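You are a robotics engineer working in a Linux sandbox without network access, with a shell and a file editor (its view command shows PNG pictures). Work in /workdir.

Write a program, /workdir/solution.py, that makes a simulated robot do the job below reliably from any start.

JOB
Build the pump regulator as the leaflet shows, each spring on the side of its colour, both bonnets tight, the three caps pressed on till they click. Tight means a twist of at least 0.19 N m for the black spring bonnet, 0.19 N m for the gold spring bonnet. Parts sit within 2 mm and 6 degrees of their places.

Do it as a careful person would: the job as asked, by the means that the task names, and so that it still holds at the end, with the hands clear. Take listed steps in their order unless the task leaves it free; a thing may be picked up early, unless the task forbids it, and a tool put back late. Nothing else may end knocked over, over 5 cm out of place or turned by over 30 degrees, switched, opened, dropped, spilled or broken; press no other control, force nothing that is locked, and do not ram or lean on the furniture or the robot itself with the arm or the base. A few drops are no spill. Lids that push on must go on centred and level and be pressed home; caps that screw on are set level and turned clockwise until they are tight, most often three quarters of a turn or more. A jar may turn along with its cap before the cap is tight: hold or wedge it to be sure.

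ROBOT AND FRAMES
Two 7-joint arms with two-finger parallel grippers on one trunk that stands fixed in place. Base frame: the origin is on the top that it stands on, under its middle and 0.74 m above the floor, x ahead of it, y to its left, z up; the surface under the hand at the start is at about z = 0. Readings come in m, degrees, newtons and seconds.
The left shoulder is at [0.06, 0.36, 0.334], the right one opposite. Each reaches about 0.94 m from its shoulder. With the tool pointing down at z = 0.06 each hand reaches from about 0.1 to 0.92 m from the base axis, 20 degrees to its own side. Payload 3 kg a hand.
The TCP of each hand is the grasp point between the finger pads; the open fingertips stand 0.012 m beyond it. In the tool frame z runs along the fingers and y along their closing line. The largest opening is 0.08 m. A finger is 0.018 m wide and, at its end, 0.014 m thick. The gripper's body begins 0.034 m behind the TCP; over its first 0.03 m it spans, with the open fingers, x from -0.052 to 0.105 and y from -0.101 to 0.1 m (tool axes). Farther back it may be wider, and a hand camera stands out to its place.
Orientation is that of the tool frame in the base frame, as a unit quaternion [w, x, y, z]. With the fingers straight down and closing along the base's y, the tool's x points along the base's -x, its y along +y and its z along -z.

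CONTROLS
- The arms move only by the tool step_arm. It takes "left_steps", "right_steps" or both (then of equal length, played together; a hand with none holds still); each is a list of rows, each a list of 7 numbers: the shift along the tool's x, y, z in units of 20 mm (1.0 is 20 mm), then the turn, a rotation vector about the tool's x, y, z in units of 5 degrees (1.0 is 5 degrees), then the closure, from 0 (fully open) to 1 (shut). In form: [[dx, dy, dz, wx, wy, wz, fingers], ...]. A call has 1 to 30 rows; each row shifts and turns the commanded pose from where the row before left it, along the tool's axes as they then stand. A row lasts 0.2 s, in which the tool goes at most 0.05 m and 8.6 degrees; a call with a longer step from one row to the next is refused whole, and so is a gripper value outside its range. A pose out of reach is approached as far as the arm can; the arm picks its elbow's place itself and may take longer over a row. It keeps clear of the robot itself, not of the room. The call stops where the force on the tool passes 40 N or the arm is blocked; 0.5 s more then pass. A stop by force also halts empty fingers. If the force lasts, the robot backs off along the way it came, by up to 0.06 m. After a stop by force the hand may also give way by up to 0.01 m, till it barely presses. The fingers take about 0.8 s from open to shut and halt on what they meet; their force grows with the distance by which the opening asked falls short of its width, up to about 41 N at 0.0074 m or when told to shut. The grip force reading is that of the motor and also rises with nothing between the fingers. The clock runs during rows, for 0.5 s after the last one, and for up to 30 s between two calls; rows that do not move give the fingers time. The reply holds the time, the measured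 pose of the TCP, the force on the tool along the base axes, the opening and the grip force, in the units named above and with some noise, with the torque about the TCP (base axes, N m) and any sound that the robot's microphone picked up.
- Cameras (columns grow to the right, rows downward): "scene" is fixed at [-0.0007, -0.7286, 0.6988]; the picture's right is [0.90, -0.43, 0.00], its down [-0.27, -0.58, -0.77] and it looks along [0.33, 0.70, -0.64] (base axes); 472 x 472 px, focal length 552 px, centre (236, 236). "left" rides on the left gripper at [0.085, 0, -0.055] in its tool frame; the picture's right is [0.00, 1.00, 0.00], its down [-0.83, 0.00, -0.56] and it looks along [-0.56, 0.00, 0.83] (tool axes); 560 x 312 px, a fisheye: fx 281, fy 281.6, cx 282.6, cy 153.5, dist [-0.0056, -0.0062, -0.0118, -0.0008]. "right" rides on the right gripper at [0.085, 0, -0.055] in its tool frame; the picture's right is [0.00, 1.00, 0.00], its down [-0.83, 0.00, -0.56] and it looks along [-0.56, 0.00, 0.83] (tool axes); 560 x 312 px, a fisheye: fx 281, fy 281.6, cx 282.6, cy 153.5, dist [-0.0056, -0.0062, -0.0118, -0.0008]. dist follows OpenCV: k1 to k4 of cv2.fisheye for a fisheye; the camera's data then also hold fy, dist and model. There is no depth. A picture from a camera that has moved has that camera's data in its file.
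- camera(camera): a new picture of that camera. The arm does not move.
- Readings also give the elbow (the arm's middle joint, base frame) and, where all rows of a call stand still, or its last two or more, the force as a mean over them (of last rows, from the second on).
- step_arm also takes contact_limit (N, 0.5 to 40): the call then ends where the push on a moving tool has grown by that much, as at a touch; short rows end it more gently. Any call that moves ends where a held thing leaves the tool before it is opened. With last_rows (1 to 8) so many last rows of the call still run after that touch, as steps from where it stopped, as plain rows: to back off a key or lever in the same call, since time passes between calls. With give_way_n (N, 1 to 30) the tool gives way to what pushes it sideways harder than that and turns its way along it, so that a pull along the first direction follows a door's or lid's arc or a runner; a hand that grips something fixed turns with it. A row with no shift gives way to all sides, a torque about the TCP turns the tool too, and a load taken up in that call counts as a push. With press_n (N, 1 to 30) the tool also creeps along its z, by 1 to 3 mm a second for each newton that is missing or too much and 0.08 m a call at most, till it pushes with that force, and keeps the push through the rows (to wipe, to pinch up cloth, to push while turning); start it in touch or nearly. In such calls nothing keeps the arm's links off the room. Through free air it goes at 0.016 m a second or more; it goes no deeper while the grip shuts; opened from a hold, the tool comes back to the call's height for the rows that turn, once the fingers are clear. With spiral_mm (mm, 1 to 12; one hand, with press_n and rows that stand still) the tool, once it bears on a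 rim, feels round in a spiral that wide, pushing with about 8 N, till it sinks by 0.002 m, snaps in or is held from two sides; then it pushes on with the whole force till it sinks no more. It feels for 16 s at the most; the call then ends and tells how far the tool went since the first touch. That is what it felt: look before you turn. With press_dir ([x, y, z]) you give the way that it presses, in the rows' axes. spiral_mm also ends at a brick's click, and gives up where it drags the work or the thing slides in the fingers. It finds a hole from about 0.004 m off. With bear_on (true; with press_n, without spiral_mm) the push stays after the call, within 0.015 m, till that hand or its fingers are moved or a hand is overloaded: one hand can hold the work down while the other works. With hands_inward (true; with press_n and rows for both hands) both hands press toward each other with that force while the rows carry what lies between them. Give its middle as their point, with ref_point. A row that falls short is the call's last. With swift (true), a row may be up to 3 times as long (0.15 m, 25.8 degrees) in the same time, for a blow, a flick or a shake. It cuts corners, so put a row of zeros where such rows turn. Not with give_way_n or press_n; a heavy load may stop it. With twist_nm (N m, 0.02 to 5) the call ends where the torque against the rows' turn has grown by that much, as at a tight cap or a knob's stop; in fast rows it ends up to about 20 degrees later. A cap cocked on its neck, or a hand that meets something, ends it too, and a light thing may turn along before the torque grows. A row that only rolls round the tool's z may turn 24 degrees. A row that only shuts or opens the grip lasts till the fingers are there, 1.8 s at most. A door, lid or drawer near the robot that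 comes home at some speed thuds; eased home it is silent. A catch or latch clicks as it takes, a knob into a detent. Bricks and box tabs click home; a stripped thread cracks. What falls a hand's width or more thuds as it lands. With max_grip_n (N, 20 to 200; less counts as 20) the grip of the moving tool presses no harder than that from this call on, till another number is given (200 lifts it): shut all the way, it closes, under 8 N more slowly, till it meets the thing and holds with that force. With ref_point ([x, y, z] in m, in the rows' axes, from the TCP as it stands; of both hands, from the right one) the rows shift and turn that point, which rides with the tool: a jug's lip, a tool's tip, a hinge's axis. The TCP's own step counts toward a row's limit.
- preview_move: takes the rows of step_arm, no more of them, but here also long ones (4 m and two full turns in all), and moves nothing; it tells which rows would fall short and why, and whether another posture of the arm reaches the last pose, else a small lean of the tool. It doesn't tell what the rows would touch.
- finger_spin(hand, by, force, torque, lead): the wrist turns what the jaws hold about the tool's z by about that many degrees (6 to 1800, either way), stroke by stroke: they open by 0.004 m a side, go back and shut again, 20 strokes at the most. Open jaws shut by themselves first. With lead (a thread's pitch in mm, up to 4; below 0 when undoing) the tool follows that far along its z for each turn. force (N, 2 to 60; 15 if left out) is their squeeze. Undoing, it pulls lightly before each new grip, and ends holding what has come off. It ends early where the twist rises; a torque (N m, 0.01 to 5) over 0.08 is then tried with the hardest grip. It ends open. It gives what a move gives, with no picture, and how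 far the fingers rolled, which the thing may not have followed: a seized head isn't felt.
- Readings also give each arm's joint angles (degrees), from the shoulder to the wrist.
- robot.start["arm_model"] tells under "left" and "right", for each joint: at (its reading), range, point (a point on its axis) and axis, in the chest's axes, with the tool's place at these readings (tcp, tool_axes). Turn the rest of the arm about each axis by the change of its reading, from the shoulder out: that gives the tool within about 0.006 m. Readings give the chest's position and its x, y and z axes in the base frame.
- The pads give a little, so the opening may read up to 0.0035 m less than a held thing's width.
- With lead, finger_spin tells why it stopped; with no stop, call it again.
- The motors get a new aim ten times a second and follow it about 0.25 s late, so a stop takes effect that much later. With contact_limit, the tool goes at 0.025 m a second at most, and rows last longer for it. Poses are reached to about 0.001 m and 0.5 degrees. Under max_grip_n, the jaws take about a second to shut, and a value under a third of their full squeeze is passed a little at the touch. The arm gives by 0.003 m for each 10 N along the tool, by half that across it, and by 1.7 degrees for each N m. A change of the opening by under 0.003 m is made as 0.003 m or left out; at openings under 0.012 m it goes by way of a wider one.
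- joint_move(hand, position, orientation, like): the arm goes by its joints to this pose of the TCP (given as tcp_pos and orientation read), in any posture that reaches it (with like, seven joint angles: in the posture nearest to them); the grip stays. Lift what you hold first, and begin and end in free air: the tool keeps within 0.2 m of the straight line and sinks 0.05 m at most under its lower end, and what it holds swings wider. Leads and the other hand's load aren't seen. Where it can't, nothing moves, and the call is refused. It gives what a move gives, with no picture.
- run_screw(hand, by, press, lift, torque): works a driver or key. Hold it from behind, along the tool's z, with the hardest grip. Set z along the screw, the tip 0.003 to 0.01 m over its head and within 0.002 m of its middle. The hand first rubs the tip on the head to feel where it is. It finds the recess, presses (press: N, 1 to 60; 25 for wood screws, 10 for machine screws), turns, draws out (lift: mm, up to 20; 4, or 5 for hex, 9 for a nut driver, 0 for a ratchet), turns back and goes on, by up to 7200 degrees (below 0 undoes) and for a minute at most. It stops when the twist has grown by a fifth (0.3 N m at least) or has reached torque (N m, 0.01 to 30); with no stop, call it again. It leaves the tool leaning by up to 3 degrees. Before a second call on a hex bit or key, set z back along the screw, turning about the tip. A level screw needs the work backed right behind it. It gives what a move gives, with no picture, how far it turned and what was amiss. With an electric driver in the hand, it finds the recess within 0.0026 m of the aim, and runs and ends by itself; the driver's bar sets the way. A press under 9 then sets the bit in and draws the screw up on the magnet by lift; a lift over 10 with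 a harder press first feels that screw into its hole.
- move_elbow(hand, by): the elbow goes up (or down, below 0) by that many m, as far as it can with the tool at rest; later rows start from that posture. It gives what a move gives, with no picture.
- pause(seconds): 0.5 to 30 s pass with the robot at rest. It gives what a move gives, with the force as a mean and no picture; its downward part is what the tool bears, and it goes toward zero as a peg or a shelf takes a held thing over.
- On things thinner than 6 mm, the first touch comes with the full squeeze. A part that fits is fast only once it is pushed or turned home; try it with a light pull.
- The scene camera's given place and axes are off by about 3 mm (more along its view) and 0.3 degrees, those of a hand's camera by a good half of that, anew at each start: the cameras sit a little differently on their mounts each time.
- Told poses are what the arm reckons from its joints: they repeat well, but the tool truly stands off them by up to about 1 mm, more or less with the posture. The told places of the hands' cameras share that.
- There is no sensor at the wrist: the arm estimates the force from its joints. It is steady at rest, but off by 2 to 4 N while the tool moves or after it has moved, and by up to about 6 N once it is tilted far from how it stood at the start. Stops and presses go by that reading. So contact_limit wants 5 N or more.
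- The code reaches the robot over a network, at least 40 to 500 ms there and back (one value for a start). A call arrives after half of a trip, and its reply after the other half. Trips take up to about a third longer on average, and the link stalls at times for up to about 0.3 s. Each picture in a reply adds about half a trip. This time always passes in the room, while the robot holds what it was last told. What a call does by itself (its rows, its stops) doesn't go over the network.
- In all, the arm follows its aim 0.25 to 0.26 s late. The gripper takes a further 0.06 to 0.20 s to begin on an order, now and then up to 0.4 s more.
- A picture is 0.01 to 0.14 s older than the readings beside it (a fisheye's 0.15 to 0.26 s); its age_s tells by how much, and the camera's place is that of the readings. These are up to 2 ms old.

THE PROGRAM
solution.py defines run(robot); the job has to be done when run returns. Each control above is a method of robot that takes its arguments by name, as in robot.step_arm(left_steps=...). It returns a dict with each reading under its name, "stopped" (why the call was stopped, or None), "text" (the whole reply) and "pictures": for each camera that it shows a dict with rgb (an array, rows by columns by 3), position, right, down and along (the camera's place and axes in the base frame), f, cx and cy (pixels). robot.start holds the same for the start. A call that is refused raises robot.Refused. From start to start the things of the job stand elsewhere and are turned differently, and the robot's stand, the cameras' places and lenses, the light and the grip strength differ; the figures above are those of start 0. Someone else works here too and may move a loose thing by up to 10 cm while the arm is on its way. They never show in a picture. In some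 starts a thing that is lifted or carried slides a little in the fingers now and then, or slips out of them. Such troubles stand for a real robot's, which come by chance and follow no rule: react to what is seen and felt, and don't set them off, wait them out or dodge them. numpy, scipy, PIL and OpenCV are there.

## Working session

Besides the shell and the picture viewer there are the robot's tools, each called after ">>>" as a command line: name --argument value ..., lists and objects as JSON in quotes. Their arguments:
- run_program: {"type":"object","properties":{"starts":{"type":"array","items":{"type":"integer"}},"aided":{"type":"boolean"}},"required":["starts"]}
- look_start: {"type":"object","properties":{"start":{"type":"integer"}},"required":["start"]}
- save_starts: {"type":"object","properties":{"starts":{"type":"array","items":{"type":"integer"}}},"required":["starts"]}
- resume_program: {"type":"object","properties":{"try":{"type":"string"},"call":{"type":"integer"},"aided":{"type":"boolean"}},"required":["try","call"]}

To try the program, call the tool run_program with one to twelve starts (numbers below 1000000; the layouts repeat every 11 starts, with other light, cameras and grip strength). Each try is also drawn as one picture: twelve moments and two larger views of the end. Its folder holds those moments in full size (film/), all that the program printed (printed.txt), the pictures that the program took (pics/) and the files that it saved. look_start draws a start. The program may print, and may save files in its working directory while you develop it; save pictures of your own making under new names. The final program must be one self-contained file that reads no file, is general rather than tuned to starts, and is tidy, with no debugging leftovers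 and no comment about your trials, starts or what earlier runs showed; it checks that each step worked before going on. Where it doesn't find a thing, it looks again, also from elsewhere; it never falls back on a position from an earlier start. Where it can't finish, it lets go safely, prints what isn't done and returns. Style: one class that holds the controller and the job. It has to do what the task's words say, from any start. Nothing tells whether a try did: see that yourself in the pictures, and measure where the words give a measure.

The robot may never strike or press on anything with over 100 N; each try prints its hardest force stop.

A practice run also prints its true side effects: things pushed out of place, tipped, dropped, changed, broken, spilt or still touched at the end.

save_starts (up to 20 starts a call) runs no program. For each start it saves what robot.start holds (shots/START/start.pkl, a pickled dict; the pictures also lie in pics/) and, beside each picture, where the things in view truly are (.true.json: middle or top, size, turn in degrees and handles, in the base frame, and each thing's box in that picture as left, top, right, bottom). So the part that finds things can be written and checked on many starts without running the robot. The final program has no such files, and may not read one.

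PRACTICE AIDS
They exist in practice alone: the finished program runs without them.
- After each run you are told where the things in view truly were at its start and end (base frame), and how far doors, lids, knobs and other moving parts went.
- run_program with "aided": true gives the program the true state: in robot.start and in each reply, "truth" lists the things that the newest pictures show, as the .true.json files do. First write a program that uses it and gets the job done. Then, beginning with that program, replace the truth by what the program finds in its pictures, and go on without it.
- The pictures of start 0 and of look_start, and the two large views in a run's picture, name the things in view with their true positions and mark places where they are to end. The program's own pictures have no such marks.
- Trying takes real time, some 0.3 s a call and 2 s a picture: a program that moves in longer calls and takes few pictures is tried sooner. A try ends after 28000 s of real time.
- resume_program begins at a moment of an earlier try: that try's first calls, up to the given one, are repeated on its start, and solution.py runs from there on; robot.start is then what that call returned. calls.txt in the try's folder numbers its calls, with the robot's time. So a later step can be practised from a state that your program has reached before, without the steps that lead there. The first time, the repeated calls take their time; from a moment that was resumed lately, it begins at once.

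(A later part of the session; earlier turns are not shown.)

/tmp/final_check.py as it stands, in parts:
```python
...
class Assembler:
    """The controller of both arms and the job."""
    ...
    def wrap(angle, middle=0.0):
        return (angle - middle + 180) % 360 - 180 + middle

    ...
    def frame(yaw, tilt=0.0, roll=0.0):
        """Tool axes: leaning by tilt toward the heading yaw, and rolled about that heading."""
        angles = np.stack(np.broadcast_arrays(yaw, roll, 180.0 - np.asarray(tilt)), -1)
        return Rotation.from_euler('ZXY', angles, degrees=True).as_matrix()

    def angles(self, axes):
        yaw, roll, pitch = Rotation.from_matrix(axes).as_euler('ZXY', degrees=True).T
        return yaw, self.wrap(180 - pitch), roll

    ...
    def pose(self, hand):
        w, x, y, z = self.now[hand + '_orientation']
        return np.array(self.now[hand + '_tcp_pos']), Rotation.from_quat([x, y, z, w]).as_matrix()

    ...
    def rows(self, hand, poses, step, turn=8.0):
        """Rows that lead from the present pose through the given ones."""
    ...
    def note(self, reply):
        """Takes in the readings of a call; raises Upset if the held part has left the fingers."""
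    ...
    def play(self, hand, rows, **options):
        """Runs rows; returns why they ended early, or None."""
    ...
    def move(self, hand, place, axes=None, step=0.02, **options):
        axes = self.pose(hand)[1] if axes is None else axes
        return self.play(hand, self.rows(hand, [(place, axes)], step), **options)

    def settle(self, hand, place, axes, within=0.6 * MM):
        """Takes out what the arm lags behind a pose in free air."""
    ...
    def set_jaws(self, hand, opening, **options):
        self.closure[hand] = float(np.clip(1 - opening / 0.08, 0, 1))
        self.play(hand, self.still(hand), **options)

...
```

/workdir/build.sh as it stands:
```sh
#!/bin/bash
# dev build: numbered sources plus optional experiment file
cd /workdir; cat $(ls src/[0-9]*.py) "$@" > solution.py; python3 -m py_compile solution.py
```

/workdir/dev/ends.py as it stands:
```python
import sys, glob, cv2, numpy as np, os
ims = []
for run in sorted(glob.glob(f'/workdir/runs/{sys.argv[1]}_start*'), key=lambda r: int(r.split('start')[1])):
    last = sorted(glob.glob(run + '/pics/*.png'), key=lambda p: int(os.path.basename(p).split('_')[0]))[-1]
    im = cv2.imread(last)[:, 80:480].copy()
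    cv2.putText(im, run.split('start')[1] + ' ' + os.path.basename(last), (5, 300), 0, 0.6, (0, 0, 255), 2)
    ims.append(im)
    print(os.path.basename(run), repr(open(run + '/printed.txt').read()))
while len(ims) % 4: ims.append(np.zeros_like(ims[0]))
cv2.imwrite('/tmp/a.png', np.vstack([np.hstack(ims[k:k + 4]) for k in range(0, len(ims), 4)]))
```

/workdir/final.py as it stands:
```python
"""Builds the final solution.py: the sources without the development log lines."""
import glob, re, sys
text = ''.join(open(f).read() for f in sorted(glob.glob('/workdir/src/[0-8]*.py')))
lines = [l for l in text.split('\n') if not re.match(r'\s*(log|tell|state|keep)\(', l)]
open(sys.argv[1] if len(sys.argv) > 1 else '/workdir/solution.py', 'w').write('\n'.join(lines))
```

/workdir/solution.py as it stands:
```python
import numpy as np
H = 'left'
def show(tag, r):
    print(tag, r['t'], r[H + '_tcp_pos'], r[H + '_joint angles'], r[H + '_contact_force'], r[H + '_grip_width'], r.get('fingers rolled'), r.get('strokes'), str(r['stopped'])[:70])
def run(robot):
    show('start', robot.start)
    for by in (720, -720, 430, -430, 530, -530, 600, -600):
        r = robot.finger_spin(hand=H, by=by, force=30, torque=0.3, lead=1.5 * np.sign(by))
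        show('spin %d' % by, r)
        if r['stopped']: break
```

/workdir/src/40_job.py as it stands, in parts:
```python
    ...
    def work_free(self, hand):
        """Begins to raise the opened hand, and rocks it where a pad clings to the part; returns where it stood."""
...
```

>>> resume_program --try "063_start162" --call 666 --aided true

```text
start 162: the program ran to its end; ended at 1585 s after 8 calls; force stops 1, the hardest at 40 N; side effects: rg bonnet green is still touched; picture: runs/066_start162/film.png
truly, at the start (base frame, m): pressure spool middle [0.225, -0.211, 0.033], turned -83.0 degrees; spring seat middle [0.376, 0.257, 0.008], turned 117.0 degrees; red regulator spring middle [0.345, -0.161, 0.018], turned 70.0 degrees; spring guide middle [0.357, -0.355, 0.011], turned 172.0 degrees; flow spool middle [0.316, 0.276, 0.027], turned -5.0 degrees; spring seat middle [0.399, 0.053, 0.008], turned 66.0 degrees; green regulator spring middle [0.335, 0.159, 0.018], turned 35.0 degrees; black spring bonnet middle [0.399, 0.134, 0.017], turned -104.0 degrees; red tamper cap middle [0.229, 0.147, 0.009], turned -116.0 degrees; gold spring bonnet middle [0.237, 0.007, 0.019], turned -105.0 degrees; green tamper cap middle [0.376, -0.245, 0.009], turned -94.0 degrees; jet cap middle [0.171, -0.02, 0.012], turned 14.0 degrees; regulator leaflet middle [0.567, 0.135, 0.133], turned -94.0 degrees; left spool carrier middle [0.231, -0.261, 0.009], turned -83.0 degrees
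truly, at the end (base frame, m): black spring bonnet middle [0.32, 0.078, 0.109], turned 136.0 degrees; red tamper cap middle [0.229, 0.147, 0.009], turned -116.0 degrees; gold spring bonnet middle [0.32, -0.018, 0.112], turned -76.0 degrees; green tamper cap middle [0.376, -0.245, 0.009], turned -94.0 degrees; jet cap middle [0.32, 0.03, 0.071], turned 173.0 degrees; left spool carrier middle [0.231, -0.261, 0.009], turned -83.0 degrees; regulator leaflet middle [0.567, 0.135, 0.133], turned -94.0 degrees; right spool carrier middle [0.23, 0.27, 0.009], turned -90.0 degrees; valve coil middle [0.364, -0.86, 0.022], turned -90.0 degrees; valve coil middle [0.364, -0.935, 0.022], turned -90.0 degrees
start 1266.9 [0.3205, -0.0173, 0.134] [14.2, 8.0, 39.8, 145.4, -10.7, 28.8, 63.0] [-0.1, -0.8, 0.4] 0.0552 None None None
spin 720 1309.5 [0.3204, -0.018, 0.1303] [-10.2, 15.6, 62.2, 144.4, -27.5, 31.1, -105.3] [-1.1, -1.0, 0.0] 0.06 720.0 5 None
spin -720 1361.8 [0.32, -0.0181, 0.1337] [27.1, 6.9, 27.4, 145.5, -6.2, 28.3, 59.7] [0.6, -1.1, -1.1] 0.06 -720.0 5 None
spin 430 1382.8 [0.32, -0.0183, 0.1318] [-9.6, 14.9, 61.8, 144.3, -25.8, 31.2, -176.1] [0.0, -1.1, 1.0] 0.06 430.0 3 None
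spin -430 1445.7 [0.3214, -0.022, 0.1331] [140.4, 51.8, -81.9, 138.9, 67.3, 57.5, 119.3] [0.3, -1.0, 0.7] 0.0588 -292.0 5 None
spin 530 1474.8 [0.3201, -0.0182, 0.1313] [81.9, 7.4, -25.5, 145.1, 6.2, 28.8, -10.9] [-0.5, -0.9, -1.3] 0.0596 530.0 4 None
spin -530 1527.7 [0.3198, -0.0182, 0.1328] [83.7, 7.5, -27.3, 144.5, 6.6, 30.3, -21.5] [-1.4, -0.2, -0.8] 0.0596 -530.0 5 None
spin 600 1569.5 [0.32, -0.0184, 0.1301] [44.7, 7.2, 10.5, 144.4, -3.4, 30.0, -74.4] [-0.4, -0.8, -1.6] 0.0596 600.0 5 None
spin -600 1585.4 [0.3203, -0.0179, 0.1321] [39.0, 7.1, 16.0, 144.1, -5.2, 31.0, -72.8] [-1.4, 0.0, 2.2] 0.0388 -180.0 2 the force on the tool passed its limit at 40 N (the readings are from
```

```bash
cd /workdir && cat > src/exp14.py <<'E'


def run(robot):
    import time
    a = Assembler(robot)
    h = a.active = HAND_USED
    home, axes = a.pose(h)
    wide = 0.056
    def rec(tag):
        r = a.now
        log(tag, r['t'], r[h + '_tcp_pos'], r[h + '_joint angles'][2], r[h + '_joint angles'][6], r[h + '_contact_force'], r[h + '_grip_width'], r[h + '_grasp_force'], r.get('fingers rolled'), str(r['stopped'])[:60])
        if r['stopped']: print(tag, r['t'], r.get('fingers rolled'), r[h + '_grip_width'], str(r['stopped'])[:70])
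    def free(tag):
        at = a.pose(h)[0]
        a.set_jaws(h, wide)
        if np.linalg.norm(a.pose(h)[0] - at) > 0.0025:
            print('cling', tag, a.now['t'])
            a.work_free(h)
            a.move(h, at)
    def goto(yaw, z):
        now = a.angles(a.pose(h)[1])[0]
        now = a.wrap(now, -100)
        ys = np.linspace(now, yaw, 4)[1:]
        p = home * [1, 1, 0] + z * UP
        a.play(h, a.rows(h, [(p, a.frame(y)) for y in ys], 0.01, 8.0))
        a.settle(h, p, a.frame(yaw))
    z = home[2]
    for cycle in range(CYCLES):
        force = (30, 12)[cycle % 2]
        goto(0.0, z)
        a.note(robot.finger_spin(hand=h, by=720, force=force, torque=0.3, lead=1.5))
        rec('spin%d' % force)
        done = a.now['fingers rolled']
        z -= done / 360 * 0.0015
        free('spin%d' % force)
        n = int(np.ceil(done / 180))
        for k in range(n):
            goto(-180.0, z)
            a.set_jaws(h, 0.0)
            rec('shut')
            d = done / n
            a.play(h, [[0, 0, -d / 15 / 360 * 1.5 / 20, 0, 0, -d / 15 / 5, 1.0]] * 15)
            rec('own')
            z += d / 360 * 0.0015
            free('own')
        for t in robot.camera(camera=h).get('truth') or [] if cycle % 5 == 4 else []:
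            if BONNET in t['name']: log(t['name'], t['centre'], z)
HAND_USED, BONNET, CYCLES = 'left', 'gold', 40
E
./build.sh src/exp14.py
```

```text
(no output)
```

>>> resume_program --try "063_start162" --call 666 --aided true

```text
start 162: the program ran to its end; ended at 5160 s after 1060 calls; force stops 0; side effects: none; picture: runs/067_start162/film.png
truly, at the start (base frame, m): pressure spool middle [0.225, -0.211, 0.033], turned -83.0 degrees; spring seat middle [0.376, 0.257, 0.008], turned 117.0 degrees; red regulator spring middle [0.345, -0.161, 0.018], turned 70.0 degrees; spring guide middle [0.357, -0.355, 0.011], turned 172.0 degrees; flow spool middle [0.316, 0.276, 0.027], turned -5.0 degrees; spring seat middle [0.399, 0.053, 0.008], turned 66.0 degrees; green regulator spring middle [0.335, 0.159, 0.018], turned 35.0 degrees; black spring bonnet middle [0.399, 0.134, 0.017], turned -104.0 degrees; red tamper cap middle [0.229, 0.147, 0.009], turned -116.0 degrees; gold spring bonnet middle [0.237, 0.007, 0.019], turned -105.0 degrees; green tamper cap middle [0.376, -0.245, 0.009], turned -94.0 degrees; jet cap middle [0.171, -0.02, 0.012], turned 14.0 degrees; regulator leaflet middle [0.567, 0.135, 0.133], turned -94.0 degrees; left spool carrier middle [0.231, -0.261, 0.009], turned -83.0 degrees
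truly, at the end (base frame, m): black spring bonnet middle [0.32, 0.078, 0.109], turned 136.0 degrees; red tamper cap middle [0.229, 0.147, 0.009], turned -116.0 degrees; gold spring bonnet middle [0.32, -0.018, 0.114], turned 57.0 degrees; green tamper cap middle [0.376, -0.245, 0.009], turned -94.0 degrees; jet cap middle [0.32, 0.03, 0.071], turned 173.0 degrees; left spool carrier middle [0.231, -0.261, 0.009], turned -83.0 degrees; regulator leaflet middle [0.567, 0.135, 0.133], turned -94.0 degrees; right spool carrier middle [0.23, 0.27, 0.009], turned -90.0 degrees; valve coil middle [0.364, -0.86, 0.022], turned -90.0 degrees; valve coil middle [0.364, -0.935, 0.022], turned -90.0 degrees
cling own 1728.6
cling own 2303.3
cling own 2427.7
cling own 3012.1
cling own 3110.8
cling own 3793.4
```

```bash
cd /workdir; cat runs/067_start162/printed.txt; grep -c . runs/067_start162/log.txt; grep gold runs/067_start162/log.txt; head -22 runs/067_start162/log.txt
```

```text
cling own 1728.6
cling own 2303.3
cling own 2427.7
cling own 3012.1
cling own 3110.8
cling own 3793.4
383
gold spring bonnet [0.32, -0.018, 0.114] 0.134
gold spring bonnet [0.32, -0.018, 0.114] 0.134
gold spring bonnet [0.32, -0.018, 0.114] 0.134
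gold spring bonnet [0.32, -0.018, 0.114] 0.134
gold spring bonnet [0.32, -0.018, 0.114] 0.134
gold spring bonnet [0.32, -0.018, 0.114] 0.134
gold spring bonnet [0.32, -0.018, 0.114] 0.134
gold spring bonnet [0.32, -0.018, 0.114] 0.134
spin30 1311.3 [0.3199, -0.0179, 0.1297] 62.7 -105.4 [0.6, -1.0, 0.4] 0.06 0.0 720.0 None
shut 1315.8 [0.3208, -0.0179, 0.1317] 63.0 -104.9 [1.5, -4.5, -1.0] 0.0392 19.8 None None
own 1319.5 [0.3192, -0.0179, 0.1326] 35.1 62.9 [-3.0, -3.3, -3.1] 0.0392 19.6 None None
shut 1329.5 [0.3199, -0.0179, 0.1325] 60.3 -107.3 [-1.6, 0.4, 3.6] 0.0392 20.1 None None
own 1333.4 [0.3201, -0.018, 0.1333] 33.7 61.9 [0.4, -4.5, -0.1] 0.0392 19.9 None None
shut 1343.5 [0.3198, -0.0181, 0.1327] 57.8 -109.2 [0.0, -1.8, 0.0] 0.0392 20.3 None None
own 1347.2 [0.3203, -0.0181, 0.1336] 32.4 61.2 [2.0, -4.7, -0.1] 0.0392 20.0 None None
shut 1356.8 [0.3206, -0.0181, 0.1339] 53.4 -111.9 [0.1, -2.6, 3.0] 0.0392 19.8 None None
own 1360.5 [0.3196, -0.018, 0.1347] 30.2 61.5 [-1.8, -2.7, -0.5] 0.0392 20.3 None None
spin12 1404.5 [0.32, -0.018, 0.131] 49.5 -112.8 [-0.4, -1.5, -0.2] 0.06 0.1 720.0 None
shut 1408.8 [0.32, -0.018, 0.1308] 49.8 -113.2 [-0.5, -4.0, 0.0] 0.0392 19.9 None None
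own 1412.7 [0.3201, -0.0181, 0.132] 27.5 60.2 [0.2, -7.1, -2.4] 0.0392 20.1 None None
shut 1422.1 [0.3207, -0.018, 0.1315] 47.1 -113.5 [-0.4, -2.6, -0.4] 0.0392 20.3 None None
own 1425.8 [0.3195, -0.0179, 0.1324] 26.4 59.7 [-2.7, -3.1, -1.7] 0.0392 20.5 None None
shut 1435.5 [0.3207, -0.0179, 0.1329] 45.5 -115.2 [1.5, -4.0, -1.2] 0.0392 19.8 None None
own 1439.2 [0.3193, -0.018, 0.1336] 25.3 60.4 [-2.7, -2.8, 0.0] 0.0392 19.8 None None
shut 1447.7 [0.3207, -0.0181, 0.1335] 44.2 -115.1 [1.8, -4.0, -0.9] 0.0392 20.2 None None
own 1451.4 [0.3193, -0.0181, 0.1346] 24.9 60.3 [-2.4, -2.5, -1.8] 0.0392 19.7 None None
spin30 1498.3 [0.3196, -0.0181, 0.1309] 50.4 -113.9 [0.4, -0.2, -0.4] 0.06 0.0 720.0 None
shut 1502.8 [0.3207, -0.0181, 0.1311] 50.2 -112.9 [0.3, -4.9, -0.4] 0.0392 20.0 None None
own 1506.5 [0.3194, -0.0181, 0.1319] 27.7 61.0 [-4.9, -5.7, -1.0] 0.0392 20.3 None None
shut 1516.6 [0.3206, -0.018, 0.1316] 47.3 -113.6 [-0.7, -2.6, 0.2] 0.0388 19.8 None None
```

```bash
cd /workdir && ls runs | tail -4 && diff src_v7/40_job.py src/40_job.py | grep -c '^[<>]'; for f in 00_head 10_core 20_see 30_find; do diff -q src_v7/$f.py src/$f.py; done; awk '{k[$1]++; if ($NF!="None" && $1!="gold") s[$1]++} END{for(x in k) print x, k[x], "stops", s[x]+0}' runs/067_start162/log.txt; tail -3 solution.py
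```

```text
064_start162
065_start162
066_start162
067_start162
19
gold 8 stops 0
shut 160 stops 0
own 160 stops 0
CLINGS 15 stops 15
spin12 20 stops 0
spin30 20 stops 0
        for t in robot.camera(camera=h).get('truth') or [] if cycle % 5 == 4 else []:
            if BONNET in t['name']: log(t['name'], t['centre'], z)
HAND_USED, BONNET, CYCLES = 'left', 'gold', 40
```

```bash
cd /workdir && cp -r src src_v8 && python3 final.py && python3 -m py_compile solution.py && echo compiled && awk 'length>120{print FILENAME": "FNR}' solution.py; grep -nE '\b(log|tell|state|keep)\(|truth|open\(' solution.py; diff /tmp/solution_057.py solution.py; md5sum solution.py; tail -3 solution.py
```

```text
compiled
1711a1712,1719
>     def find_thread(self, hand, step):
>         """Feels the held bonnet down onto its thread if it stands on the rim of the boss."""
>         at, tool = self.pose(hand)
>         if self.carried(at, tool)['foot'][2] > self.started(step)['foot'][2] + 0.0018:
>             self.play(hand, self.still(hand, 2), press_n=6, spiral_mm=3, press_dir=(-tool[2]).tolist())
>             if self.pose(hand)[0][2] > at[2] - 0.001:
>                 self.move(hand, at, tool, 0.002)
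> 
1719a1728,1729
>         if self.held:
>             self.find_thread(hand, step)
1735a1746,1748
>         if np.linalg.norm(thing['foot'] - self.started(step)['foot']) > 0.005:
>             self.turned = 0.0
>             raise self.Upset('the bonnet has come off')
1764c1777,1780
<             self.let_go(hand, opening, self.started(step), 0.035)
---
>             thing = self.started(step)
>             self.let_go(hand, opening, thing, 0.035)
>             if not self.shows(thing, [self.look(hand)]):
>                 self.doubt(thing)
834f970241a68f8ae6fd2adbdd3e9ab4  solution.py

def run(robot):
    Assembler(robot).run()
```

>>> run_program --starts '[173,174,175,176,177,178,179,180,181,182,183,184]' --aided false

```text
start 173: the program ran to its end; ended at 1308 s after 617 calls; force stops 1, the hardest at 63 N; side effects: none; picture: runs/068_start173/film.png
truly, at the start (base frame, m): pressure spool middle [0.225, -0.211, 0.033], turned -83.0 degrees; spring seat middle [0.376, 0.257, 0.008], turned 117.0 degrees; red regulator spring middle [0.345, -0.162, 0.018], turned 70.0 degrees; spring guide middle [0.357, -0.356, 0.011], turned 172.0 degrees; flow spool middle [0.316, 0.276, 0.027], turned -5.0 degrees; spring seat middle [0.399, 0.053, 0.008], turned 66.0 degrees; green regulator spring middle [0.335, 0.159, 0.018], turned 35.0 degrees; spring guide middle [0.168, 0.147, 0.011], turned 124.0 degrees; damping jet middle [0.209, 0.107, 0.009], turned -105.0 degrees; black spring bonnet middle [0.399, 0.134, 0.017], turned -104.0 degrees; red tamper cap middle [0.229, 0.147, 0.009], turned -116.0 degrees; gold spring bonnet middle [0.237, 0.007, 0.019], turned -105.0 degrees; green tamper cap middle [0.376, -0.245, 0.009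], turned -94.0 degrees; jet cap middle [0.171, -0.02, 0.012], turned 14.0 degrees; regulator leaflet middle [0.567, 0.134, 0.133], turned -94.0 degrees; left spool carrier middle [0.231, -0.261, 0.009], turned -83.0 degrees
truly, at the end (base frame, m): black spring bonnet middle [0.32, 0.078, 0.109], turned 112.0 degrees; red tamper cap middle [0.32, 0.078, 0.148], turned -117.0 degrees; gold spring bonnet middle [0.32, -0.018, 0.109], turned 4.0 degrees; green tamper cap middle [0.32, -0.018, 0.148], turned -94.0 degrees; jet cap middle [0.32, 0.03, 0.071], turned 173.0 degrees; valve coil middle [0.363, -0.86, 0.022], turned -90.0 degrees; valve coil middle [0.363, -0.935, 0.022], turned -90.0 degrees

start 174: the program ran to its end; ended at 1497 s after 642 calls; force stops 0; side effects: none; picture: runs/068_start174/film.png
truly, at the start (base frame, m): pressure spool middle [0.173, -0.227, 0.033], turned -76.0 degrees; red regulator spring middle [0.159, -0.062, 0.018], turned -148.0 degrees; spring guide middle [0.13, -0.151, 0.011], turned 72.0 degrees; flow spool middle [0.379, 0.071, 0.027], turned 73.0 degrees; spring seat middle [0.277, -0.261, 0.008], turned 24.0 degrees; green regulator spring middle [0.252, 0.025, 0.018], turned 27.0 degrees; spring guide middle [0.309, 0.058, 0.011], turned -119.0 degrees; damping jet middle [0.379, -0.05, 0.009], turned -115.0 degrees; black spring bonnet middle [0.452, -0.343, 0.017], turned 59.0 degrees; red tamper cap middle [0.161, 0.177, 0.009], turned 148.0 degrees; gold spring bonnet middle [0.424, 0.233, 0.019], turned 97.0 degrees; green tamper cap middle [0.113, -0.081, 0.009], turned 158.0 degrees; jet cap middle [0.421, 0.029, 0.012], turned -164.0 degrees; regulator leaflet middle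 [0.574, -0.039, 0.133], turned -88.0 degrees
truly, at the end (base frame, m): black spring bonnet middle [0.32, -0.022, 0.109], turned 148.0 degrees; red tamper cap middle [0.32, -0.022, 0.148], turned 14.0 degrees; gold spring bonnet middle [0.32, -0.118, 0.109], turned 151.0 degrees; green tamper cap middle [0.32, -0.118, 0.148], turned -1.0 degrees; jet cap middle [0.32, -0.07, 0.071], turned -153.0 degrees; valve coil middle [0.364, -0.96, 0.022], turned -90.0 degrees

start 175: the program ran to its end; ended at 1004 s after 749 calls; force stops 0; side effects: none; picture: runs/068_start175/film.png
truly, at the start (base frame, m): pressure spool middle [0.249, 0.015, 0.033], turned -104.0 degrees; spring seat middle [0.121, 0.085, 0.008], turned -143.0 degrees; red regulator spring middle [0.335, -0.071, 0.018], turned -73.0 degrees; spring guide middle [0.192, 0.12, 0.011], turned -51.0 degrees; flow spool middle [0.296, 0.329, 0.027], turned 151.0 degrees; spring seat middle [0.345, -0.357, 0.008], turned 9.0 degrees; green regulator spring middle [0.279, 0.476, 0.018], turned -141.0 degrees; spring guide middle [0.38, 0.091, 0.011], turned 5.0 degrees; damping jet middle [0.15, 0.236, 0.009], turned -158.0 degrees; black spring bonnet middle [0.39, -0.034, 0.017], turned -83.0 degrees; red tamper cap middle [0.11, 0.207, 0.009], turned -79.0 degrees; gold spring bonnet middle [0.358, 0.425, 0.019], turned 152.0 degrees; green tamper cap middle [0.375, -0.163, 0.009], turned 2.0 degrees; jet cap middle [0.394, 0.222, 0.012], turned -16.0 degrees; regulator leaflet middle [0.577, 0.132, 0.133], turned -91.0 degrees
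truly, at the end (base frame, m): spring seat middle [0.32, 0.032, 0.086], turned -120.0 degrees; green regulator spring middle [0.321, 0.032, 0.105], turned 89.0 degrees; spring guide middle [0.321, 0.032, 0.122], turned 5.0 degrees; black spring bonnet middle [0.32, 0.128, 0.109], turned -41.0 degrees; red tamper cap middle [0.11, 0.207, 0.009], turned -79.0 degrees; gold spring bonnet middle [0.42, 0.419, 0.042], turned 59.0 degrees; jet cap middle [0.32, 0.08, 0.071], turned -14.0 degrees; right spool carrier middle [0.23, 0.32, 0.009], turned -90.0 degrees; regulator leaflet middle [0.577, 0.132, 0.133], turned -91.0 degrees; valve coil middle [0.364, -0.81, 0.022], turned -90.0 degrees; valve coil middle [0.364, -0.885, 0.022], turned -90.0 degrees; valve coil middle [0.364, -0.96, 0.022], turned -90.0 degrees
Not done (the left arm finds no way out): gold spring bonnet, red tamper cap, green tamper cap
The hand is not clear yet: the left arm finds no way out
The hand is not clear yet: the left arm finds no way out
The hand is not clear yet: the left arm finds no way out

start 176: the program ran to its end; ended at 1382 s after 627 calls; force stops 0; side effects: none; picture: runs/068_start176/film.png
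truly, at the start (base frame, m): pressure spool middle [0.358, -0.251, 0.033], turned -116.0 degrees; red regulator spring middle [0.407, -0.116, 0.018], turned -119.0 degrees; spring guide middle [0.38, -0.009, 0.011], turned 116.0 degrees; flow spool middle [0.124, 0.191, 0.027], turned -9.0 degrees; spring seat middle [0.384, -0.433, 0.008], turned -42.0 degrees; green regulator spring middle [0.345, 0.261, 0.018], turned -58.0 degrees; spring guide middle [0.511, 0.268, 0.011], turned -91.0 degrees; damping jet middle [0.087, -0.01, 0.009], turned 144.0 degrees; black spring bonnet middle [0.281, -0.265, 0.018], turned -162.0 degrees; red tamper cap middle [0.283, 0.082, 0.009], turned 28.0 degrees; gold spring bonnet middle [0.208, 0.021, 0.019], turned 168.0 degrees; green tamper cap middle [0.257, -0.073, 0.009], turned -119.0 degrees; jet cap middle [0.304, 0.132, 0.012], turned 30.0 degrees; regulator leaflet middle [0.578, -0.131, 0.133], turned -92.0 degrees; left spool carrier middle [0.336, -0.295, 0.009], turned -116.0 degrees
truly, at the end (base frame, m): black spring bonnet middle [0.32, -0.022, 0.109], turned 134.0 degrees; red tamper cap middle [0.32, -0.022, 0.148], turned 68.0 degrees; gold spring bonnet middle [0.32, -0.118, 0.109], turned 72.0 degrees; green tamper cap middle [0.32, -0.118, 0.148], turned 60.0 degrees; jet cap middle [0.32, -0.07, 0.071], turned 11.0 degrees; valve coil middle [0.364, -0.96, 0.022], turned -90.0 degrees

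start 177: the program ran to its end; ended at 1485 s after 685 calls; force stops 0; side effects: none; picture: runs/068_start177/film.png
truly, at the start (base frame, m): pressure spool middle [0.254, -0.275, 0.033], turned -102.0 degrees; spring seat middle [0.089, 0.244, 0.008], turned 95.0 degrees; red regulator spring middle [0.09, -0.102, 0.018], turned -136.0 degrees; spring guide middle [0.137, -0.095, 0.011], turned -70.0 degrees; flow spool middle [0.385, -0.065, 0.027], turned 112.0 degrees; spring seat middle [0.371, -0.368, 0.008], turned 28.0 degrees; green regulator spring middle [0.311, 0.34, 0.018], turned -76.0 degrees; spring guide middle [0.249, -0.165, 0.011], turned -31.0 degrees; damping jet middle [0.222, -0.125, 0.009], turned -103.0 degrees; black spring bonnet middle [0.485, -0.312, 0.017], turned -33.0 degrees; red tamper cap middle [0.093, 0.165, 0.009], turned 47.0 degrees; gold spring bonnet middle [0.245, -0.017, 0.019], turned 78.0 degrees; green tamper cap middle [0.102, -0.209, 0.009], turned 111.0 degrees; jet cap middle [0.165, 0.067, 0.012], turned -22.0 degrees; regulator leaflet middle [0.534, -0.001, 0.133], turned -92.0 degrees; left spool carrier middle [0.243, -0.324, 0.009], turned -102.0 degrees
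truly, at the end (base frame, m): black spring bonnet middle [0.32, -0.022, 0.109], turned 36.0 degrees; red tamper cap middle [0.32, -0.022, 0.148], turned -56.0 degrees; gold spring bonnet middle [0.32, -0.118, 0.109], turned -29.0 degrees; green tamper cap middle [0.32, -0.118, 0.148], turned -158.0 degrees; jet cap middle [0.32, -0.07, 0.071], turned 168.0 degrees; valve coil middle [0.364, -0.96, 0.022], turned -90.0 degrees

start 178: the program ran to its end; ended at 1551 s after 665 calls; force stops 0; side effects: none; picture: runs/068_start178/film.png
truly, at the start (base frame, m): pressure spool middle [0.23, -0.06, 0.033], turned -90.0 degrees; red regulator spring middle [0.285, -0.187, 0.018], turned -39.0 degrees; spring guide middle [0.424, -0.199, 0.011], turned 77.0 degrees; spring seat middle [0.205, 0.194, 0.008], turned -112.0 degrees; green regulator spring middle [0.198, 0.535, 0.018], turned 116.0 degrees; spring guide middle [0.382, 0.195, 0.011], turned 126.0 degrees; damping jet middle [0.263, 0.042, 0.009], turned 145.0 degrees; black spring bonnet middle [0.328, -0.052, 0.017], turned -137.0 degrees; gold spring bonnet middle [0.411, 0.423, 0.019], turned -17.0 degrees; green tamper cap middle [0.256, 0.193, 0.009], turned 107.0 degrees; jet cap middle [0.133, 0.244, 0.012], turned -94.0 degrees; regulator leaflet middle [0.564, 0.136, 0.133], turned -92.0 degrees; right spool carrier middle [0.23, 0.37, 0.009], turned -90.0 degrees
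truly, at the end (base frame, m): spring seat middle [0.32, 0.082, 0.086], turned -109.0 degrees; green regulator spring middle [0.321, 0.082, 0.105], turned -83.0 degrees; spring guide middle [0.321, 0.082, 0.122], turned -63.0 degrees; black spring bonnet middle [0.32, 0.178, 0.109], turned 36.0 degrees; red tamper cap middle [0.32, 0.178, 0.148], turned 12.0 degrees; gold spring bonnet middle [0.32, 0.082, 0.109], turned -147.0 degrees; green tamper cap middle [0.32, 0.082, 0.148], turned -152.0 degrees; jet cap middle [0.32, 0.13, 0.071], turned -75.0 degrees; valve coil middle [0.363, -0.835, 0.022], turned -90.0 degrees; valve coil middle [0.363, -0.76, 0.022], turned -90.0 degrees; valve coil middle [0.363, -0.91, 0.022], turned -90.0 degrees

start 179: the program ran to its end; ended at 1750 s after 762 calls; force stops 0; side effects: none; picture: runs/068_start179/film.png
truly, at the start (base frame, m): pressure spool middle [0.259, -0.068, 0.033], turned -85.0 degrees; spring seat middle [0.228, 0.122, 0.008], turned -83.0 degrees; red regulator spring middle [0.41, -0.045, 0.018], turned 111.0 degrees; spring guide middle [0.323, -0.289, 0.011], turned 54.0 degrees; flow spool middle [0.296, 0.258, 0.027], turned 115.0 degrees; spring seat middle [0.202, -0.202, 0.008], turned -116.0 degrees; green regulator spring middle [0.176, 0.069, 0.018], turned -104.0 degrees; spring guide middle [0.478, 0.278, 0.011], turned 43.0 degrees; damping jet middle [0.155, 0.019, 0.009], turned -60.0 degrees; black spring bonnet middle [0.401, -0.235, 0.017], turned -135.0 degrees; red tamper cap middle [0.368, 0.312, 0.009], turned 65.0 degrees; gold spring bonnet middle [0.094, 0.179, 0.019], turned -101.0 degrees; green tamper cap middle [0.195, -0.09, 0.009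], turned 111.0 degrees; jet cap middle [0.118, 0.008, 0.012], turned 10.0 degrees; regulator leaflet middle [0.56, 0.029, 0.133], turned -91.0 degrees; left spool carrier middle [0.263, -0.118, 0.009], turned -85.0 degrees
truly, at the end (base frame, m): black spring bonnet middle [0.32, 0.178, 0.109], turned -54.0 degrees; red tamper cap middle [0.32, 0.178, 0.148], turned 45.0 degrees; gold spring bonnet middle [0.32, 0.082, 0.109], turned -138.0 degrees; green tamper cap middle [0.32, 0.082, 0.148], turned -77.0 degrees; jet cap middle [0.32, 0.13, 0.071], turned 143.0 degrees; valve coil middle [0.364, -0.835, 0.022], turned -90.0 degrees; valve coil middle [0.364, -0.76, 0.022], turned -90.0 degrees; valve coil middle [0.364, -0.91, 0.022], turned -90.0 degrees

start 180: the program ran to its end; ended at 1222 s after 619 calls; force stops 0; side effects: none; picture: runs/068_start180/film.png
truly, at the start (base frame, m): pressure spool middle [0.203, -0.002, 0.033], turned -90.0 degrees; spring seat middle [0.303, 0.368, 0.008], turned 18.0 degrees; red regulator spring middle [0.146, 0.07, 0.018], turned 13.0 degrees; spring guide middle [0.269, 0.166, 0.011], turned 136.0 degrees; flow spool middle [0.237, 0.241, 0.027], turned -42.0 degrees; spring seat middle [0.428, -0.083, 0.008], turned -8.0 degrees; green regulator spring middle [0.192, 0.132, 0.018], turned 108.0 degrees; spring guide middle [0.363, 0.429, 0.011], turned 151.0 degrees; damping jet middle [0.227, -0.154, 0.009], turned 170.0 degrees; black spring bonnet middle [0.34, -0.022, 0.017], turned -7.0 degrees; red tamper cap middle [0.307, 0.252, 0.009], turned -89.0 degrees; gold spring bonnet middle [0.158, 0.222, 0.019], turned 137.0 degrees; green tamper cap middle [0.212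, 0.082, 0.009], turned -112.0 degrees; jet cap middle [0.139, -0.071, 0.012], turned 41.0 degrees; regulator leaflet middle [0.567, 0.161, 0.133], turned -90.0 degrees; right spool carrier middle [0.23, 0.37, 0.009], turned -90.0 degrees
truly, at the end (base frame, m): spring seat middle [0.32, 0.082, 0.086], turned 118.0 degrees; spring guide middle [0.319, 0.083, 0.122], turned -14.0 degrees; green regulator spring middle [0.319, 0.082, 0.105], turned -33.0 degrees; black spring bonnet middle [0.32, 0.178, 0.109], turned -115.0 degrees; red tamper cap middle [0.32, 0.178, 0.148], turned 0.0 degrees; gold spring bonnet middle [0.32, 0.082, 0.109], turned -131.0 degrees; green tamper cap middle [0.32, 0.082, 0.148], turned -143.0 degrees; jet cap middle [0.32, 0.13, 0.071], turned -140.0 degrees; valve coil middle [0.363, -0.835, 0.022], turned -90.0 degrees; valve coil middle [0.363, -0.76, 0.022], turned -90.0 degrees; valve coil middle [0.363, -0.91, 0.022], turned -90.0 degrees

start 181: the program ran to its end; ended at 1336 s after 670 calls; force stops 0; side effects: none; picture: runs/068_start181/film.png
truly, at the start (base frame, m): pressure spool middle [0.098, -0.094, 0.033], turned -92.0 degrees; spring seat middle [0.212, 0.038, 0.008], turned 122.0 degrees; red regulator spring middle [0.208, 0.094, 0.018], turned -122.0 degrees; spring guide middle [0.246, -0.24, 0.011], turned -9.0 degrees; flow spool middle [0.434, 0.412, 0.027], turned -11.0 degrees; spring seat middle [0.02, -0.116, 0.008], turned -58.0 degrees; green regulator spring middle [0.052, 0.199, 0.018], turned 143.0 degrees; spring guide middle [0.129, 0.032, 0.011], turned 46.0 degrees; damping jet middle [0.068, 0.116, 0.009], turned 5.0 degrees; black spring bonnet middle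 [0.446, -0.382, 0.017], turned 49.0 degrees; red tamper cap middle [0.377, 0.358, 0.009], turned -30.0 degrees; gold spring bonnet middle [0.363, 0.21, 0.019], turned -112.0 degrees; green tamper cap middle [0.319, -0.093, 0.009], turned -54.0 degrees; jet cap middle [0.389, 0.004, 0.012], turned -16.0 degrees; regulator leaflet middle [0.568, 0.018, 0.133], turned -89.0 degrees
truly, at the end (base frame, m): black spring bonnet middle [0.32, 0.078, 0.109], turned 173.0 degrees; red tamper cap middle [0.32, 0.078, 0.148], turned -122.0 degrees; gold spring bonnet middle [0.32, -0.018, 0.109], turned 0.0 degrees; green tamper cap middle [0.32, -0.018, 0.148], turned -145.0 degrees; jet cap middle [0.32, 0.03, 0.071], turned -5.0 degrees; valve coil middle [0.364, -0.86, 0.022], turned -90.0 degrees; valve coil middle [0.364, -0.935, 0.022], turned -90.0 degrees

start 182: the program ran to its end; ended at 1303 s after 675 calls; force stops 0; side effects: none; picture: runs/068_start182/film.png
truly, at the start (base frame, m): pressure spool middle [0.245, -0.032, 0.033], turned -94.0 degrees; spring seat middle [0.245, 0.04, 0.008], turned 128.0 degrees; red regulator spring middle [0.473, -0.225, 0.018], turned -39.0 degrees; spring guide middle [0.296, -0.159, 0.011], turned -157.0 degrees; flow spool middle [0.222, 0.106, 0.027], turned -44.0 degrees; spring seat middle [0.186, -0.046, 0.008], turned -168.0 degrees; green regulator spring middle [0.426, 0.322, 0.018], turned 107.0 degrees; spring guide middle [0.291, 0.502, 0.011], turned -124.0 degrees; damping jet middle [0.241, 0.15, 0.009], turned 180.0 degrees; black spring bonnet middle [0.338, -0.091, 0.017], turned 161.0 degrees; red tamper cap middle [0.407, 0.48, 0.009], turned -161.0 degrees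; gold spring bonnet middle [0.4, 0.098, 0.019], turned 67.0 degrees; green tamper cap middle [0.106, 0.007, 0.009], turned 166.0 degrees; regulator leaflet middle [0.571, 0.184, 0.133], turned -91.0 degrees; right spool carrier middle [0.23, 0.37, 0.009], turned -90.0 degrees
truly, at the end (base frame, m): black spring bonnet middle [0.32, 0.178, 0.109], turned -49.0 degrees; red tamper cap middle [0.32, 0.178, 0.148], turned 159.0 degrees; gold spring bonnet middle [0.32, 0.082, 0.109], turned -46.0 degrees; green tamper cap middle [0.32, 0.082, 0.148], turned 96.0 degrees; jet cap middle [0.32, 0.13, 0.071], turned -172.0 degrees; valve coil middle [0.364, -0.835, 0.022], turned -90.0 degrees; valve coil middle [0.364, -0.76, 0.022], turned -90.0 degrees; valve coil middle [0.364, -0.91, 0.022], turned -90.0 degrees

start 183: the program ran to its end; ended at 1553 s after 717 calls; force stops 0; side effects: none; picture: runs/068_start183/film.png
truly, at the start (base frame, m): pressure spool middle [0.209, -0.016, 0.033], turned -86.0 degrees; spring seat middle [0.419, 0.396, 0.008], turned -8.0 degrees; red regulator spring middle [0.428, 0.023, 0.018], turned 9.0 degrees; spring guide middle [0.312, -0.173, 0.011], turned 123.0 degrees; flow spool middle [0.383, 0.268, 0.027], turned 20.0 degrees; spring seat middle [0.242, 0.085, 0.008], turned -138.0 degrees; green regulator spring middle [0.261, 0.174, 0.018], turned 70.0 degrees; spring guide middle [0.183, 0.05, 0.011], turned -18.0 degrees; damping jet middle [0.315, 0.008, 0.009], turned 29.0 degrees; black spring bonnet middle [0.133, -0.067, 0.017], turned 66.0 degrees; red tamper cap middle [0.401, 0.345, 0.009], turned 13.0 degrees; gold spring bonnet middle [0.087, 0.155, 0.019], turned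 158.0 degrees; green tamper cap middle [0.411, 0.154, 0.009], turned 113.0 degrees; regulator leaflet middle [0.574, 0.056, 0.133], turned -88.0 degrees; right spool carrier middle [0.23, 0.37, 0.009], turned -90.0 degrees; left spool carrier middle [0.213, -0.066, 0.009], turned -86.0 degrees
truly, at the end (base frame, m): black spring bonnet middle [0.32, 0.178, 0.109], turned -105.0 degrees; red tamper cap middle [0.32, 0.178, 0.148], turned 146.0 degrees; gold spring bonnet middle [0.32, 0.082, 0.109], turned -19.0 degrees; green tamper cap middle [0.32, 0.082, 0.148], turned -47.0 degrees; jet cap middle [0.32, 0.13, 0.071], turned -146.0 degrees; valve coil middle [0.364, -0.835, 0.022], turned -90.0 degrees; valve coil middle [0.364, -0.76, 0.022], turned -90.0 degrees; valve coil middle [0.364, -0.91, 0.022], turned -90.0 degrees

start 184: the program ran to its end; ended at 1238 s after 629 calls; force stops 0; side effects: none; picture: runs/068_start184/film.png
truly, at the start (base frame, m): pressure spool middle [0.225, -0.211, 0.033], turned -83.0 degrees; spring seat middle [0.376, 0.257, 0.008], turned 117.0 degrees; red regulator spring middle [0.345, -0.161, 0.018], turned 70.0 degrees; spring guide middle [0.357, -0.355, 0.011], turned 172.0 degrees; flow spool middle [0.316, 0.276, 0.027], turned -5.0 degrees; spring seat middle [0.399, 0.053, 0.008], turned 66.0 degrees; green regulator spring middle [0.335, 0.159, 0.018], turned 35.0 degrees; spring guide middle [0.168, 0.147, 0.011], turned 124.0 degrees; damping jet middle [0.209, 0.107, 0.009], turned -105.0 degrees; black spring bonnet middle [0.399, 0.134, 0.017], turned -104.0 degrees; red tamper cap middle [0.229, 0.147, 0.009], turned -116.0 degrees; gold spring bonnet middle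 [0.237, 0.007, 0.019], turned -105.0 degrees; green tamper cap middle [0.376, -0.245, 0.009], turned -94.0 degrees; jet cap middle [0.171, -0.02, 0.012], turned 14.0 degrees; regulator leaflet middle [0.567, 0.135, 0.133], turned -94.0 degrees; left spool carrier middle [0.231, -0.261, 0.009], turned -83.0 degrees
truly, at the end (base frame, m): black spring bonnet middle [0.32, 0.078, 0.109], turned 139.0 degrees; red tamper cap middle [0.32, 0.078, 0.148], turned -77.0 degrees; gold spring bonnet middle [0.32, -0.018, 0.109], turned 120.0 degrees; green tamper cap middle [0.32, -0.018, 0.148], turned -94.0 degrees; jet cap middle [0.32, 0.03, 0.071], turned -136.0 degrees; valve coil middle [0.364, -0.86, 0.022], turned -90.0 degrees; valve coil middle [0.364, -0.935, 0.022], turned -90.0 degrees
```

```bash
cd /workdir && md5sum solution.py && cp solution.py /tmp/solution_068.py && python3 dev/ends.py 068 && awk '$2>940' runs/068_start175/calls.txt | awk '{if($4==p){n++}else{if(p!="")print s, p, "x" n; p=$4; s=$1" "$2; n=1}} END{print s,p,"x" n}' | head -70
```

```text
834f970241a68f8ae6fd2adbdd3e9ab4  solution.py
068_start173 ''
068_start174 ''
068_start175 'Not done (the left arm finds no way out): gold spring bonnet, red tamper cap, green tamper cap\nThe hand is not clear yet: the left arm finds no way out\nThe hand is not clear yet: the left arm finds no way out\nThe hand is not clear yet: the left arm finds no way out\n'
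068_start176 ''
068_start177 ''
068_start178 ''
068_start179 ''
068_start180 ''
068_start181 ''
068_start182 ''
068_start183 ''
068_start184 ''
552 941.0 pause x1
553 941.1 camera x1
554 943.2 step_arm x1
555 944.3 pause x1
556 944.4 camera x1
557 946.5 step_arm x3
560 950.8 preview_move x1
561 956.6 step_arm x6
567 965.4 preview_move x1
568 972.2 step_arm x2
570 973.6 preview_move x6
576 975.2 step_arm x2
578 976.2 preview_move x43
621 982.8 step_arm x2
623 983.7 preview_move x43
666 990.3 step_arm x2
668 991.3 preview_move x43
711 997.9 step_arm x2
713 998.8 preview_move x37
```

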